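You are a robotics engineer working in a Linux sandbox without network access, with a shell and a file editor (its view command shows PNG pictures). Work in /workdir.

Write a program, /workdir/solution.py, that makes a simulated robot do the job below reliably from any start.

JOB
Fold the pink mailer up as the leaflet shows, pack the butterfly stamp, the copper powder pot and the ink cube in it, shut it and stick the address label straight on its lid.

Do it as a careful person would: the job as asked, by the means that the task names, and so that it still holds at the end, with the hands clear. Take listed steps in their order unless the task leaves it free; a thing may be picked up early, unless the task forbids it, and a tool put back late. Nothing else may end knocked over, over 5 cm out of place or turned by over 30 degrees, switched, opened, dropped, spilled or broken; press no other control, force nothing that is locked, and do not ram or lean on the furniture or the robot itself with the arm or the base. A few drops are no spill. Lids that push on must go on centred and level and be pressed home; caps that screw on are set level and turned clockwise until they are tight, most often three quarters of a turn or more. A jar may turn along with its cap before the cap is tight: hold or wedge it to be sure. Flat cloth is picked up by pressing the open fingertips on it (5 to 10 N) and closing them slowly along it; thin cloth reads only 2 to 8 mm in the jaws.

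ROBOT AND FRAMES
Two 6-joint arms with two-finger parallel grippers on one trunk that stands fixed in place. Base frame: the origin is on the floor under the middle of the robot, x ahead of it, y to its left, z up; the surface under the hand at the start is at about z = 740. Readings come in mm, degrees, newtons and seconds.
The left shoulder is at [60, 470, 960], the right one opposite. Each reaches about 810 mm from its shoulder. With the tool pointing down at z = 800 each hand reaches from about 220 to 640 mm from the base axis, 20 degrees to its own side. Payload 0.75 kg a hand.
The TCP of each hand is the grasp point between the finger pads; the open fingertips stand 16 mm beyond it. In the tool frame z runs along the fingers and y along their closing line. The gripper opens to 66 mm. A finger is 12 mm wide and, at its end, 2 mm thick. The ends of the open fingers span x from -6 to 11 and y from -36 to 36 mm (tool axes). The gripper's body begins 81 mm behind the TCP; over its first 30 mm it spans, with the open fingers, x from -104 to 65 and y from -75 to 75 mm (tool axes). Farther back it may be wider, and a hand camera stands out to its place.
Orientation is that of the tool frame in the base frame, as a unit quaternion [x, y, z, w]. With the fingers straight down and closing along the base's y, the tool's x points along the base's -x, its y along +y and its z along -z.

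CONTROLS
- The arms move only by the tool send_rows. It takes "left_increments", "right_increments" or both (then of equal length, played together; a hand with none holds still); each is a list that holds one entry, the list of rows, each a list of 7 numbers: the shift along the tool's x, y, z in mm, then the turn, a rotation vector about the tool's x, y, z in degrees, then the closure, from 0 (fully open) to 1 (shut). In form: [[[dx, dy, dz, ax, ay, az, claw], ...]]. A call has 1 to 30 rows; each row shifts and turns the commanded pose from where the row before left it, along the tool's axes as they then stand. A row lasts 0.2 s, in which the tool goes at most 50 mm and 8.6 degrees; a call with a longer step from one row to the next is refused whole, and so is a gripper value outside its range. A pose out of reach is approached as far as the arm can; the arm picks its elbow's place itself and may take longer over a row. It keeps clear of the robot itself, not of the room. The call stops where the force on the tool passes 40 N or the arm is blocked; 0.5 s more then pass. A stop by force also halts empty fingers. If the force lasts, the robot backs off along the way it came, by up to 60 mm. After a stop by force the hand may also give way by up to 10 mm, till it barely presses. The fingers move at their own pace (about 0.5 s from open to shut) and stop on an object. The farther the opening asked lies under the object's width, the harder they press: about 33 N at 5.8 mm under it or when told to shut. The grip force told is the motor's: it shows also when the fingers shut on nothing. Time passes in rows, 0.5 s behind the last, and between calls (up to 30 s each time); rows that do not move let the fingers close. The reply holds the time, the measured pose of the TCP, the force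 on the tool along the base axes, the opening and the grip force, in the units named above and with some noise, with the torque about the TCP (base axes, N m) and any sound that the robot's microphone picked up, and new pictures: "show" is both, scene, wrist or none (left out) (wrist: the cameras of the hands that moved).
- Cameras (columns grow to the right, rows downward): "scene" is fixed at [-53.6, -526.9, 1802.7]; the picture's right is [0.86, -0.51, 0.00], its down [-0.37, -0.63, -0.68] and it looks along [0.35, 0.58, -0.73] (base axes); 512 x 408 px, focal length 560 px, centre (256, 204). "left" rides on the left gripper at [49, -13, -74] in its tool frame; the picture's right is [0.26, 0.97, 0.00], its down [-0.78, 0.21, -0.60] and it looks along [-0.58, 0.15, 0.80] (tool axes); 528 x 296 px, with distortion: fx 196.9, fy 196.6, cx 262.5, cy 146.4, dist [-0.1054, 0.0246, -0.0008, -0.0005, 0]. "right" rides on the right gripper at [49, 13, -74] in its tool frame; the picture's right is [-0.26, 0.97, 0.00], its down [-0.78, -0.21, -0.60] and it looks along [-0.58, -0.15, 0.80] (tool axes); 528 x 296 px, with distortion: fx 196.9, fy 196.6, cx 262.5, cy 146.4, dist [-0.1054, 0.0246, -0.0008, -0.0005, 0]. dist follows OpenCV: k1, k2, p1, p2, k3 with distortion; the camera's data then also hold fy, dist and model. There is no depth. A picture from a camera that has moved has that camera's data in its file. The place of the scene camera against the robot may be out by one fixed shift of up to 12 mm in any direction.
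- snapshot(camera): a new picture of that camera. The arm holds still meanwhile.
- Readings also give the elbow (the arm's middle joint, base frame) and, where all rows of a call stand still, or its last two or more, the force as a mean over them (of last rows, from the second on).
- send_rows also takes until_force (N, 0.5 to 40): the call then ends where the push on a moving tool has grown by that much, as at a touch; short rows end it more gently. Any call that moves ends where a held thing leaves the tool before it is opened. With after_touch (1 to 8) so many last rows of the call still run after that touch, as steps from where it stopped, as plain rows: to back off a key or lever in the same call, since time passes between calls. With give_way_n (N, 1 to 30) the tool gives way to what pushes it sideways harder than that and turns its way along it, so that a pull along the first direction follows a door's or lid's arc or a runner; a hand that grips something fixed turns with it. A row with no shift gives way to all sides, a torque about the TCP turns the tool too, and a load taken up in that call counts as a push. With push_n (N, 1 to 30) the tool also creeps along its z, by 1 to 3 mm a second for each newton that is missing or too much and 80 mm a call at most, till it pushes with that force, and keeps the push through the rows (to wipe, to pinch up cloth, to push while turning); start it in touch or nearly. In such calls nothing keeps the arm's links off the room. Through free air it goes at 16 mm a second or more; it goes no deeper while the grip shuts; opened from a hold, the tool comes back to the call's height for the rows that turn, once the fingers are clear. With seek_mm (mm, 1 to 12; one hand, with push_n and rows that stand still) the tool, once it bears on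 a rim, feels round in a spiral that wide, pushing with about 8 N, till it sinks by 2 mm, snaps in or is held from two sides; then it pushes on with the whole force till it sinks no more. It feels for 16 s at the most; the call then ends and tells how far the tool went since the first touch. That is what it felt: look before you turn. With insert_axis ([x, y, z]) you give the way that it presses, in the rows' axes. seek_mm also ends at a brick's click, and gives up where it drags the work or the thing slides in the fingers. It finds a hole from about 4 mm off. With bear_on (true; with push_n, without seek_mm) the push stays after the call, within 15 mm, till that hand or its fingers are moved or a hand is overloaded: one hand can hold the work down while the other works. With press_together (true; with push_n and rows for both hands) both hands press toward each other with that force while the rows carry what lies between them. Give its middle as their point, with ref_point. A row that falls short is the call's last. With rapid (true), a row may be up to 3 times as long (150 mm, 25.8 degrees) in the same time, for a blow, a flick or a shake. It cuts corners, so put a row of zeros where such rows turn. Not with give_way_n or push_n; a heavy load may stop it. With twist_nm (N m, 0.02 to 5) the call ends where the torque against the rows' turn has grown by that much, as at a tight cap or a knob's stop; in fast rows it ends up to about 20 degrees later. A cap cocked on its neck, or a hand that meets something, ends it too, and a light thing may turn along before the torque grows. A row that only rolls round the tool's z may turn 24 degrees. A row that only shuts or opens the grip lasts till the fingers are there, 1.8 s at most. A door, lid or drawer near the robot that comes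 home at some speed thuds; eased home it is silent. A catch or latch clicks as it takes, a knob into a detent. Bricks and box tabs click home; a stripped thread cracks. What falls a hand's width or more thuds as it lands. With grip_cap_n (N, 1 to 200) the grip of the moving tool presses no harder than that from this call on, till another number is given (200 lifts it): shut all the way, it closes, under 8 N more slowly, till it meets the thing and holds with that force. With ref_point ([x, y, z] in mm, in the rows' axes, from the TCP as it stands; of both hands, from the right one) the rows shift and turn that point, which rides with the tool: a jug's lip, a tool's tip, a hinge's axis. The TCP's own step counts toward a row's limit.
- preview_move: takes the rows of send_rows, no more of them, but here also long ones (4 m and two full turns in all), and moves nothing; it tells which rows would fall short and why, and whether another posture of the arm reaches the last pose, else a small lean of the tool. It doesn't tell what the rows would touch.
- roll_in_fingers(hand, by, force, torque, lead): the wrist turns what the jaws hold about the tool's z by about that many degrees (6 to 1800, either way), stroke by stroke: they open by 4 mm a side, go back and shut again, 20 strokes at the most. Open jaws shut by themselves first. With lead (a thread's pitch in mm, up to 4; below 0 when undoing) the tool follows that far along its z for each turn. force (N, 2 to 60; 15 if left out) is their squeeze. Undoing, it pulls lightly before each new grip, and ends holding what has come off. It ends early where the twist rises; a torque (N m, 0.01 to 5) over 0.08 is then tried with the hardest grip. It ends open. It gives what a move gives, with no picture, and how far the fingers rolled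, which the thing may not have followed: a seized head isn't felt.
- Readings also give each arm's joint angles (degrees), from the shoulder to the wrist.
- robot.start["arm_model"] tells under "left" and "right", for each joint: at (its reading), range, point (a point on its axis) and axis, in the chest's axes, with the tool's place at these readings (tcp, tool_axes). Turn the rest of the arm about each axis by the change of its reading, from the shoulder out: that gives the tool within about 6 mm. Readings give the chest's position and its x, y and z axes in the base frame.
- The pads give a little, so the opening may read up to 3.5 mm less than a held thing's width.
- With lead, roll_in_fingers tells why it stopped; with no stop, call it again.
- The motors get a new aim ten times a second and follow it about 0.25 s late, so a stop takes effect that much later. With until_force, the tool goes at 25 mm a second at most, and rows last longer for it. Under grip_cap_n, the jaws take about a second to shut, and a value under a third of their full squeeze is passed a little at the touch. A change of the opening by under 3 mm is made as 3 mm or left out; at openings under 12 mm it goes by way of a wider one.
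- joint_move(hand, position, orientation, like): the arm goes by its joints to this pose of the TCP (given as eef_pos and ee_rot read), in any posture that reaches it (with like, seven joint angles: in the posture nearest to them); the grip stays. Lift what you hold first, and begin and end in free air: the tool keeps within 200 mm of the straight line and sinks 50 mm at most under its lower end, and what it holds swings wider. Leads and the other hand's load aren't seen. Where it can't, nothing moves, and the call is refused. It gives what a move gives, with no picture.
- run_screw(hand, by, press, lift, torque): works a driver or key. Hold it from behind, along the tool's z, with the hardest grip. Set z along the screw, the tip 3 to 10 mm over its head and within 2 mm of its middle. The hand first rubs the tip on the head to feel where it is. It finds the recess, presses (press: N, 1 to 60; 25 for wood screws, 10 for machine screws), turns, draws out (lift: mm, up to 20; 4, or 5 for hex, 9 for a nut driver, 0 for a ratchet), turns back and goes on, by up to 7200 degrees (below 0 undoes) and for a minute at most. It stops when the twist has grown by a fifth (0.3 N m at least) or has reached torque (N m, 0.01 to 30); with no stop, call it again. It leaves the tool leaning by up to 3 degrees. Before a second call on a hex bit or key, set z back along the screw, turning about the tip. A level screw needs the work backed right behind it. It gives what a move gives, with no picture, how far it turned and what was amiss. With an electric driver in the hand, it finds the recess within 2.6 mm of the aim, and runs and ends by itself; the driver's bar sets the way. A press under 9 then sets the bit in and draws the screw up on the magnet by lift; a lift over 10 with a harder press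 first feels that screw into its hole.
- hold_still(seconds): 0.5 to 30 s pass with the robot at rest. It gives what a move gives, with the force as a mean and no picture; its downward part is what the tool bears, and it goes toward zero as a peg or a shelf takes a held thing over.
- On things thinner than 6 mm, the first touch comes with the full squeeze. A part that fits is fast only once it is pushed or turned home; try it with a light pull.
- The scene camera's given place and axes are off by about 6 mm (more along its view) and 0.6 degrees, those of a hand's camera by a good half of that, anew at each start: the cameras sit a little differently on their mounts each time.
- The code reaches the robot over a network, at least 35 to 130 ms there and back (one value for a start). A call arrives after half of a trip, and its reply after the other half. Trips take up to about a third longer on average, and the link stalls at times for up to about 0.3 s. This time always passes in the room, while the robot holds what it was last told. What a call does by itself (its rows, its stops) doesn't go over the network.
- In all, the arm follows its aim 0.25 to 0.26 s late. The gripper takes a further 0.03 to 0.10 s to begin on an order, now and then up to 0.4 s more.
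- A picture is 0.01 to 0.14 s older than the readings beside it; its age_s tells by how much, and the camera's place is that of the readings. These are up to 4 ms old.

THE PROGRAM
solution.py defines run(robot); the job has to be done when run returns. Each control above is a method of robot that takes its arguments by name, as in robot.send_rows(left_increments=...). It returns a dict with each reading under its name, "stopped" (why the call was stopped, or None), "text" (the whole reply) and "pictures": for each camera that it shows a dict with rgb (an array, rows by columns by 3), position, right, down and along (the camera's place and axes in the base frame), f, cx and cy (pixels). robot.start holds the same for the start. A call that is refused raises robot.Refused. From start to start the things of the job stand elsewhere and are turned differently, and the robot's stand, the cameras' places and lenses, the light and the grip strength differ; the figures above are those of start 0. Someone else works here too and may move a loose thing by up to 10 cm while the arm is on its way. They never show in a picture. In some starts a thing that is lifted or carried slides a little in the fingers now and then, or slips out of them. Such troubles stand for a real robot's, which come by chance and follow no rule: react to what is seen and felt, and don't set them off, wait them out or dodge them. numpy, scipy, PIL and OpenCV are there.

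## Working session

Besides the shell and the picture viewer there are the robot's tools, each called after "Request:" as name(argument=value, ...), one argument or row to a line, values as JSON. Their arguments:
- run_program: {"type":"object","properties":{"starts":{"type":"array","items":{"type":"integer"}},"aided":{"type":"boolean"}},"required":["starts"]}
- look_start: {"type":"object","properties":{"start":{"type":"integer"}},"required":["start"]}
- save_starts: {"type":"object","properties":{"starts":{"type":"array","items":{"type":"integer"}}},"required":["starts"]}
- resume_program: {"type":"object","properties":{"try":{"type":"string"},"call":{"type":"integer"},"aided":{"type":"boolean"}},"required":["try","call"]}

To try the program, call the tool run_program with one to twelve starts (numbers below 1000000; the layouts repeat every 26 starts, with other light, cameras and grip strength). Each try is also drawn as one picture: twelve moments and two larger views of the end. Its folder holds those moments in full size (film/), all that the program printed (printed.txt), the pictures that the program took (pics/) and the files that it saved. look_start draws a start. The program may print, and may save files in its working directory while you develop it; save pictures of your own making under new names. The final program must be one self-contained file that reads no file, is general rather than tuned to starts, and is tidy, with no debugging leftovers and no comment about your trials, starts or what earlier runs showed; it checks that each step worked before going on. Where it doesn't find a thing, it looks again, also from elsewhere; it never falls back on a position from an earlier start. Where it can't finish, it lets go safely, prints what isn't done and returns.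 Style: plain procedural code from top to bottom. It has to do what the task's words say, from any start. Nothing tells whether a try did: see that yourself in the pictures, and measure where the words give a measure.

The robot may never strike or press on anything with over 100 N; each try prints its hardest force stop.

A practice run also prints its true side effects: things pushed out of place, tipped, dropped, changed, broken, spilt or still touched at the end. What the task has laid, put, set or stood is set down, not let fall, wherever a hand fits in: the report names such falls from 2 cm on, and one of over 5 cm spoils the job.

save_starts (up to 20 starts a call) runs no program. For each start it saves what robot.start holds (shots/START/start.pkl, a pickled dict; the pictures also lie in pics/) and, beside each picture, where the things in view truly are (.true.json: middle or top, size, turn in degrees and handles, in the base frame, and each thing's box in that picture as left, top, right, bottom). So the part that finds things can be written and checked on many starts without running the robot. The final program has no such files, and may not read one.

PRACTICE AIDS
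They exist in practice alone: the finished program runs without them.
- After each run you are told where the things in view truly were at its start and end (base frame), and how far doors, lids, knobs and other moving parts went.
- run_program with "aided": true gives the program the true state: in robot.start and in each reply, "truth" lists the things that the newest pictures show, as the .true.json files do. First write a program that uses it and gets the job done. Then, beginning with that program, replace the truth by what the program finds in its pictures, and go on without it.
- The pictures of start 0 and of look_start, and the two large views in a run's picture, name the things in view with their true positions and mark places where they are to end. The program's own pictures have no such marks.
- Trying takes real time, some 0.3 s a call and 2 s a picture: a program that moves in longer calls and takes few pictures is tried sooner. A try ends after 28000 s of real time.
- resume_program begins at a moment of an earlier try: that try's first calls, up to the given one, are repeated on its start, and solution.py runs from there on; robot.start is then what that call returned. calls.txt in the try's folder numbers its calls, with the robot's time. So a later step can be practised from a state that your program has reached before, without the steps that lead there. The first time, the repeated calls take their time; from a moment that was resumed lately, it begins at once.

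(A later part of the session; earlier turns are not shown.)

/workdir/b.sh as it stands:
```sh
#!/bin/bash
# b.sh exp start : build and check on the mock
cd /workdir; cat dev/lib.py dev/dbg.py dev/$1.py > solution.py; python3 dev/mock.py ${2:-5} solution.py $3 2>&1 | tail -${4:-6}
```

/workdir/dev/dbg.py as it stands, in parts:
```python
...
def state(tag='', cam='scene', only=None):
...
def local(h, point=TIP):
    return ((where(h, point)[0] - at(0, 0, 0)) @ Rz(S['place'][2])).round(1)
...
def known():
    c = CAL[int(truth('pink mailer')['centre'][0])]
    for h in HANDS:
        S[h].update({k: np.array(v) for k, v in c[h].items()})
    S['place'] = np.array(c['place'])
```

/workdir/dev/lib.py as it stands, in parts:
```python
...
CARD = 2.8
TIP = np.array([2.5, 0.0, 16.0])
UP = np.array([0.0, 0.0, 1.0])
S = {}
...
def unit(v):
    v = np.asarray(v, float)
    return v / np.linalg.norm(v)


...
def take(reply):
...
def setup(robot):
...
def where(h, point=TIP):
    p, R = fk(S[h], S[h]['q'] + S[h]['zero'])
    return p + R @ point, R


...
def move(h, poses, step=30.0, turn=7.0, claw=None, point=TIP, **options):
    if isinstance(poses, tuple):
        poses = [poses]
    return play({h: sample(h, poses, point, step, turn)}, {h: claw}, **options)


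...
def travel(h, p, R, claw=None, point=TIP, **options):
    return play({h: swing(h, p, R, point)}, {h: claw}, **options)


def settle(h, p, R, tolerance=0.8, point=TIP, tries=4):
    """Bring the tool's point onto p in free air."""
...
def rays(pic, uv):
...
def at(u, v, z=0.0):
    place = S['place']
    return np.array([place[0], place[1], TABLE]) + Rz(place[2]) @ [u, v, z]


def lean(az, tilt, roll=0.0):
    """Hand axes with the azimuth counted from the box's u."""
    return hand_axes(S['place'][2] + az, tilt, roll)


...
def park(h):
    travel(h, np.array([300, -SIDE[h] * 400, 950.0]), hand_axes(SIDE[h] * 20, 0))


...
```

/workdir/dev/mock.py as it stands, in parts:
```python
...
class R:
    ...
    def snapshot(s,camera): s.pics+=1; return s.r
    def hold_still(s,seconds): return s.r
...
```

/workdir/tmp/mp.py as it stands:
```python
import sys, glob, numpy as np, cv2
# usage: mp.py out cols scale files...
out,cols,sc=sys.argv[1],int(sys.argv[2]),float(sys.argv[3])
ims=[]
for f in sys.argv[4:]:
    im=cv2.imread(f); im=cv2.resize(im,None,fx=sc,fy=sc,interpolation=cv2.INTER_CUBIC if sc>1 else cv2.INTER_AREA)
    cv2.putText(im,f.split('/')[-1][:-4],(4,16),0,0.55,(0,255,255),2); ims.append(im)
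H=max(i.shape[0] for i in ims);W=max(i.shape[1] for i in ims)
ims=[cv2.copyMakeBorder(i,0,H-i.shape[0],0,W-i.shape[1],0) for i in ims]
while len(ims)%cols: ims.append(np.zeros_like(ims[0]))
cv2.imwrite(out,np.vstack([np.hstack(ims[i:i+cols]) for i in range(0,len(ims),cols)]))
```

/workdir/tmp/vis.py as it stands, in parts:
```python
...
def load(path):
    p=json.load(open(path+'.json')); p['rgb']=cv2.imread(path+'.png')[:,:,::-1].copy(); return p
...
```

View /workdir/tmp/a.png

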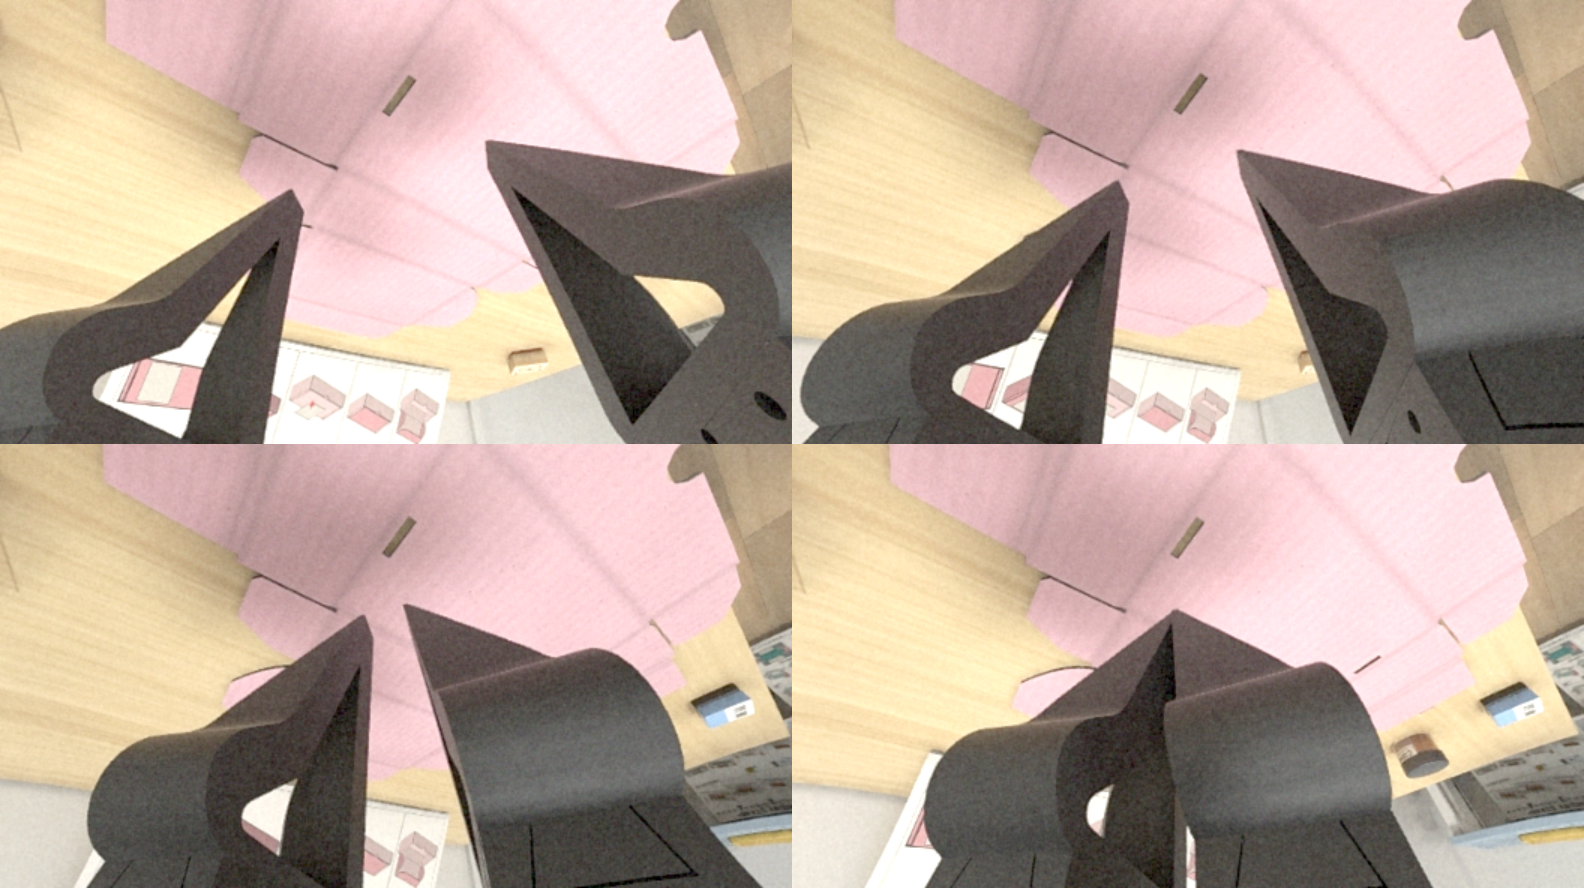

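```bash
cd /workdir; cat > tmp/a10.py <<'E'
exec(open('dev/lib.py').read())
import pickle
np.set_printoptions(precision=1,suppress=True,linewidth=200)
st,pics,fp=pickle.load(open('/workdir/runs/008_start5/pics.pkl','rb'))
p=fp[6]; c=p['seat'][0]+[0.4,1.8,1.7]; C=p['seat'][1]
W=[65.9,40.2,12.9]
F={'L up':[(291,190),(326,181),(363,172)],'L low':[(303,211),(336,203),(372,194)],'L apex':[(279,240),(318,231),(360,222)],'L hknee':[(180,346),(232,341),(297,334)],'L knee':[(150,303),(207,297),(268,283)],'L hole end':[(92,385),(160,383),(242,381)],'L hump':[(42,375),(118,370),(207,362)],
'R up':[(487,141),(447,151),(405,160)],'R low':[(489,168),(449,176)],'R apex':[(511,186),(466,196)],'R hknee':[(635,275),(533,292)],'R ridge':[(617,208),(530,226),(436,250)],'R ridge2':[(728,178),(655,194),(553,214)],'R holebottom':[(636,425),(559,436)]}
for n,uv in F.items():
    sg=-1 if n[0]=='L' else 1
    A=0;b=0
    for w,a in zip(W,uv):
        d=unit(C@rays(p,np.array(a)/1.5)[0]); M=np.eye(3)-np.outer(d,d); A=A+M; b=b+M@(c-[0,sg*w/2,0])
    print(n,np.linalg.solve(A,b))
E
python3 tmp/a10.py
cat >> dev/lib.py <<'E'


def press(h, depth):
    """Bear down with the tips by commanding `depth` below where they rest."""
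    p, R = where(h)
    inward = unit((S[h]['point'][1] - p) * [1, 1, 0])
    return move(h, (p - depth * UP + 0.45 * depth * inward, R), 3, learn=False)


def hold(h, u, v, R, z=8.0, depth=9.0):
    travel(h, at(u, v, 70), R, claw=1)
    move(h, (at(u, v, z + 6), R), 10)
    settle(h, at(u, v, z + 6), R)
    move(h, (at(u, v, z - 4), R), 3, learn=False)
    press(h, depth)
E
cat > dev/e4.py <<'E'
def run(robot):
    setup(robot); known()
    park('left'); park('right')
    hold('left', 0, -75, lean(20, 35, 0))
    print('hold', local('left'), S['reply']['left_wrist_force'])
    state('held')
    h = 'right'
    R = lean(180, 35, 90)
    travel(h, at(150, -72, 50), R, claw=1)
    move(h, (at(142, -72, 8), R), 10); settle(h, at(142, -72, 8), R)
    move(h, (at(142, -72, 0), R), 2, learn=False); print(local(h))
    z0 = local(h)[2]
    move(h, (at(131, -72, z0), R), 2, learn=False); print(local(h)); state('pushed', h)
    def arc(a, r):
        return at(84.8 + r * np.cos(np.radians(a)), -72, z0 + r * np.sin(np.radians(a)))
    for a, r in ((8, 45), (16, 43), (30, 40), (60, 40)):
        move(h, (arc(a, r), R), 2, learn=False); print(local(h)); state('a%d' % a, h)
    for a in (60, 90, 120, 150):
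        move(h, [(arc(b, 40), R) for b in range(30, a + 1, 10)], 6); state('fold %d' % a, h)
        move(h, [(arc(b, 40), R) for b in range(a, 19, -10)], 6); state('   free', h)
    robot.hold_still(seconds=30); state('later', h)
    move(h, (at(150, -72, 100), R)); state('end')
E
./b.sh e4
```

```text
L up [ 8.   0.2 15.7]
L low [-1.1  0.5 15.6]
L apex [ 2.  -1.  -3.8]
L hknee [  8.9  -7.  -43.2]
L knee [ 18.4  -8.4 -39.5]
L hole end [ 19.3  -5.8 -56. ]
L hump [ 25.4  -5.9 -57. ]
R up [ 8.6  1.6 15.6]
R low [ 1.3  0.7 11.8]
R apex [ 1.3  3.5 -1.1]
R hknee [ 16.7   4.6 -48.6]
R ridge [ 19.8   7.1 -39.7]
R ridge2 [ 19.6  25.5 -37.8]
R holebottom [-13.8   7.7 -57. ]
calls 23 pics 16 t 57
```

Request:
run_program(
  starts=[5],
  aided=true,
)

```text
start 5: the program crashed; ended at 19 s after 11 calls; force stops 0; side effects: kit box front is still touched; picture: runs/009_start5/film.png
truly, at the start (base frame, mm): pink mailer middle [389.0, 17.0, 741.0], turned -90.0 degrees; butterfly stamp middle [602.0, 315.0, 752.0], turned -46.0 degrees; pink mailer inside top [393.0, 17.0, 743.0], turned -90.0 degrees; copper powder pot middle [434.0, 269.0, 758.0], turned 44.0 degrees; ink cube middle [339.0, 267.0, 750.0], turned 86.0 degrees; address label middle [443.0, -284.0, 815.0], turned -119.0 degrees; pink mailer left inner wall middle [388.0, 190.0, 741.0], turned to 0.0 degrees (shut 90.0, open 0.0); pink mailer left wall top middle [388.0, 161.0, 741.0], turned to -0.0 degrees (shut 90.0, open 0.0); pink mailer left outer wall middle [388.0, 132.0, 741.0], turned to -0.0 degrees (shut 90.0, open 0.0); pink mailer left back ear middle [465.0, 124.0, 741.0], turned to 0.0 degrees (shut 90.0, open 0.0); pink mailer left front ear middle [312.0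, 123.0, 741.0], turned to -0.0 degrees (shut 90.0, open 0.0); pink mailer front wall middle [311.0, 16.0, 741.0], turned to 0.0 degrees (shut 90.0, open 0.0); pink mailer right front ear middle [313.0, -91.0, 741.0], turned to -0.0 degrees (shut 90.0, open 0.0); pink mailer left lid wing middle [543.0, 114.0, 741.0], turned to 0.0 degrees (shut 90.0, open 0.0); pink mailer right outer wall middle [390.0, -98.0, 741.0], turned to -0.0 degrees (shut 90.0, open 0.0); pink mailer right wall top middle [390.0, -128.0, 741.0], turned to -0.0 degrees (shut 90.0, open 0.0)
truly, at the end (base frame, mm): pink mailer middle [390.0, 15.0, 742.0], turned -89.0 degrees; butterfly stamp middle [602.0, 315.0, 752.0], turned -46.0 degrees; pink mailer inside top [394.0, 15.0, 743.0], turned -89.0 degrees; copper powder pot middle [434.0, 269.0, 758.0], turned 44.0 degrees; ink cube middle [339.0, 267.0, 750.0], turned 86.0 degrees; address label middle [443.0, -284.0, 815.0], turned -119.0 degrees; pink mailer front wall middle [312.0, 15.0, 741.0], turned to -0.0 degrees (shut 90.0, open 0.0); pink mailer right front ear middle [315.0, -93.0, 741.0], turned to 0.0 degrees (shut 90.0, open 0.0); pink mailer left outer wall middle [389.0, 130.0, 742.0], turned to 0.0 degrees (shut 90.0, open 0.0); pink mailer right outer wall middle [391.0, -100.0, 742.0], turned to 0.0 degrees (shut 90.0, open 0.0); pink mailer back wall middle [468.0, 16.0, 742.0], turned to -0.0 degrees (shut 90.0, open 0.0); pink mailer left wall top middle [389.0, 160.0, 742.0], turned to -0.0 degrees (shut 90.0, open 0.0); pink mailer right wall top middle [392.0, -129.0, 742.0], turned to -0.0 degrees (shut 90.0, open 0.0); pink mailer left back ear middle [466.0, 123.0, 742.0], turned to 0.0 degrees (shut 90.0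, open 0.0); pink mailer left inner wall middle [388.0, 189.0, 742.0], turned to -0.0 degrees (shut 90.0, open 0.0); pink mailer right back ear middle [468.0, -91.0, 742.0], turned to 0.0 degrees (shut 90.0, open 0.0)
truly, parts that move: pink mailer left inner wall turns from 90 (shut) to 0 (open) degrees: 0 at the start, 0 to 0 on the way, -0 at the end; pink mailer left wall top turns from 90 (shut) to 0 (open) degrees: -0 at the start, -0 to -0 on the way, -0 at the end; pink mailer left outer wall turns from 90 (shut) to 0 (open) degrees: -0 at the start, -0 to -0 on the way, 0 at the end; pink mailer left back ear turns from 90 (shut) to 0 (open) degrees: 0 at the start, 0 to 0 on the way, 0 at the end; pink mailer left front ear turns from 90 (shut) to 0 (open) degrees: -0 at the start, -0 to -0 on the way, 0 at the end; pink mailer front wall turns from 90 (shut) to 0 (open) degrees: 0 at the start, 0 to 0 on the way, -0 at the end; pink mailer right front ear turns from 90 (shut) to 0 (open) degrees: -0 at the start, -0 to -0 on the way, 0 at the end; pink mailer left lid wing turns from 90 (shut) to 0 (open) degrees: 0 at the start, 0 to 0 on the way, 0 at the end
hold [  1.3 -73.2   7.8] [0.8, -2.4, 4.8]
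Traceback (most recent call last):
  File "solution.py", line 530, in run
    state('held')
    ~~~~~^^^^^^^^
  File "solution.py", line 503, in state
    take(S['robot'].snapshot(camera=cam))
    ~~~~^^^^^^^^^^^^^^^^^^^^^^^^^^^^^^^^^
  File "solution.py", line 89, in take
    p, R = np.array(reply[h + '_eef_pos']), Rotation.from_quat(reply[h + '_ee_rot']).as_matrix()
                    ~~~~~^^^^^^^^^^^^^^^^
KeyError: 'left_eef_pos'
```

```bash
cd /workdir; python3 - <<'E'
s=open('/workdir/dev/dbg.py').read()
s=s.replace("""        take(S['robot'].snapshot(camera=cam))""","""        r = S['robot'].snapshot(camera=cam)
        S['reply'] = dict(S['reply'], truth=r.get('truth', []), pictures=r['pictures'])""")
open('/workdir/dev/dbg.py','w').write(s)
s=open('/workdir/dev/lib.py').read()
s=s.replace("TIP = np.array([2.5, 0.0, 16.0])","TIP = np.array([4.0, 0.0, 16.0])")
open('/workdir/dev/lib.py','w').write(s)
E
./b.sh e4
```

```text
calls 23 pics 16 t 57
```

Request:
run_program(
  starts=[5],
  aided=true,
)

```text
start 5: the program ran to its end; ended at 98 s after 48 calls; force stops 0; side effects: kit box front is still touched; picture: runs/010_start5/film.png
truly, at the start (base frame, mm): pink mailer middle [389.0, 17.0, 741.0], turned -90.0 degrees; butterfly stamp middle [602.0, 315.0, 752.0], turned -46.0 degrees; pink mailer inside top [393.0, 17.0, 743.0], turned -90.0 degrees; copper powder pot middle [434.0, 269.0, 758.0], turned 44.0 degrees; ink cube middle [339.0, 267.0, 750.0], turned 86.0 degrees; address label middle [443.0, -284.0, 815.0], turned -119.0 degrees; pink mailer left inner wall middle [388.0, 190.0, 741.0], turned to 0.0 degrees (shut 90.0, open 0.0); pink mailer left wall top middle [388.0, 161.0, 741.0], turned to -0.0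 degrees (shut 90.0, open 0.0); pink mailer left outer wall middle [388.0, 132.0, 741.0], turned to -0.0 degrees (shut 90.0, open 0.0); pink mailer left back ear middle [465.0, 124.0, 741.0], turned to 0.0 degrees (shut 90.0, open 0.0); pink mailer left front ear middle [312.0, 123.0, 741.0], turned to -0.0 degrees (shut 90.0, open 0.0); pink mailer front wall middle [311.0, 16.0, 741.0], turned to 0.0 degrees (shut 90.0, open 0.0); pink mailer right front ear middle [313.0, -91.0, 741.0], turned to -0.0 degrees (shut 90.0, open 0.0); pink mailer left lid wing middle [543.0, 114.0, 741.0], turned to 0.0 degrees (shut 90.0, open 0.0); pink mailer right outer wall middle [390.0, -98.0, 741.0], turned to -0.0 degrees (shut 90.0, open 0.0); pink mailer right wall top middle [390.0, -128.0, 741.0], turned to -0.0 degrees (shut 90.0, open 0.0)
truly, at the end (base frame, mm): pink mailer middle [391.0, 16.0, 742.0], turned -89.0 degrees; butterfly stamp middle [602.0, 315.0, 752.0], turned -46.0 degrees; pink mailer inside top [395.0, 17.0, 743.0], turned -89.0 degrees; copper powder pot middle [434.0, 269.0, 758.0], turned 44.0 degrees; ink cube middle [339.0, 267.0, 750.0], turned 86.0 degrees; address label middle [443.0, -284.0, 815.0], turned -119.0 degrees; pink mailer front wall middle [313.0, 16.0, 741.0], turned to -0.0 degrees (shut 90.0, open 0.0); pink mailer right front ear middle [315.0, -92.0, 742.0], turned to 0.6 degrees (shut 90.0, open 0.0); pink mailer right inner wall middle [392.0, -157.0, 742.0], turned to -0.0 degrees (shut 90.0, open 0.0); pink mailer right wall top middle [392.0, -128.0, 742.0], turned to -0.0 degrees (shut 90.0, open 0.0); pink mailer left outer wall middle [389.0, 131.0, 742.0], turned to 0.0 degrees (shut 90.0, open 0.0); pink mailer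 right outer wall middle [392.0, -99.0, 742.0], turned to 0.0 degrees (shut 90.0, open 0.0); pink mailer back wall middle [469.0, 17.0, 742.0], turned to -0.0 degrees (shut 90.0, open 0.0); pink mailer left wall top middle [389.0, 161.0, 742.0], turned to -0.0 degrees (shut 90.0, open 0.0); pink mailer left back ear middle [466.0, 125.0, 742.0], turned to 0.0 degrees (shut 90.0, open 0.0); pink mailer left inner wall middle [389.0, 190.0, 742.0], turned to -0.0 degrees (shut 90.0, open 0.0)
truly, parts that move: pink mailer left inner wall turns from 90 (shut) to 0 (open) degrees: 0 at the start, 0 to 0 on the way, -0 at the end; pink mailer left wall top turns from 90 (shut) to 0 (open) degrees: -0 at the start, -0 to -0 on the way, -0 at the end; pink mailer left outer wall turns from 90 (shut) to 0 (open) degrees: -0 at the start, -0 to -0 on the way, 0 at the end; pink mailer left back ear turns from 90 (shut) to 0 (open) degrees: 0 at the start, 0 to 0 on the way, 0 at the end; pink mailer left front ear turns from 90 (shut) to 0 (open) degrees: -0 at the start, -0 to -0 on the way, 0 at the end; pink mailer front wall turns from 90 (shut) to 0 (open) degrees: 0 at the start, 0 to 0 on the way, -0 at the end; pink mailer right front ear turns from 90 (shut) to 0 (open) degrees: -0 at the start, -0 to 2 on the way, 0.6 at the end; pink mailer left lid wing turns from 90 (shut) to 0 (open) degrees: 0 at the start, 0 to 0 on the way, 0 at the end
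hold [  1.1 -72.3   6.9] [-1.5, 1.5, 7.6]
[20s] held [390.0, 16.0, 742.0] y-89.0 t0
[142.  -70.    2.2]
[133.5 -69.8   3.6]
[33s] pushed [390.0, 16.0, 742.0] y-89.0 t0
[133.2 -69.4   5.3]
[35s] a8 [390.0, 16.0, 742.0] y-89.0 t0 Rfe=2
[128.2 -72.2  11.1]
[36s] a16 [390.0, 16.0, 742.0] y-89.0 t0
[121.1 -72.   19.6]
[38s] a30 [390.0, 16.0, 742.0] y-89.0 t0
[106.2 -73.7  33.8]
[41s] a60 [390.0, 16.0, 742.0] y-89.0 t0
[44s] fold 60 [390.0, 16.0, 742.0] y-89.0 t0
[46s]    free [390.0, 16.0, 742.0] y-89.0 t0
[48s] fold 90 [390.0, 16.0, 742.0] y-89.0 t0
[51s]    free [390.0, 16.0, 742.0] y-89.0 t0
[54s] fold 120 [390.0, 16.0, 742.0] y-89.0 t0
[57s]    free [390.0, 16.0, 742.0] y-89.0 t0
[61s] fold 150 [390.0, 16.0, 742.0] y-89.0 t0
[65s]    free [390.0, 16.0, 742.0] y-89.0 t0
[65s] later [391.0, 16.0, 742.0] y-89.0 t0
[98s] end [391.0, 16.0, 742.0] y-89.0 t0
```

```bash
cd /workdir; python3 tmp/mp.py tmp/a.png 3 1 $(ls runs/010_start5/pics/*.png | grep -v 000_ | head -6)
```

```text
(no output)
```

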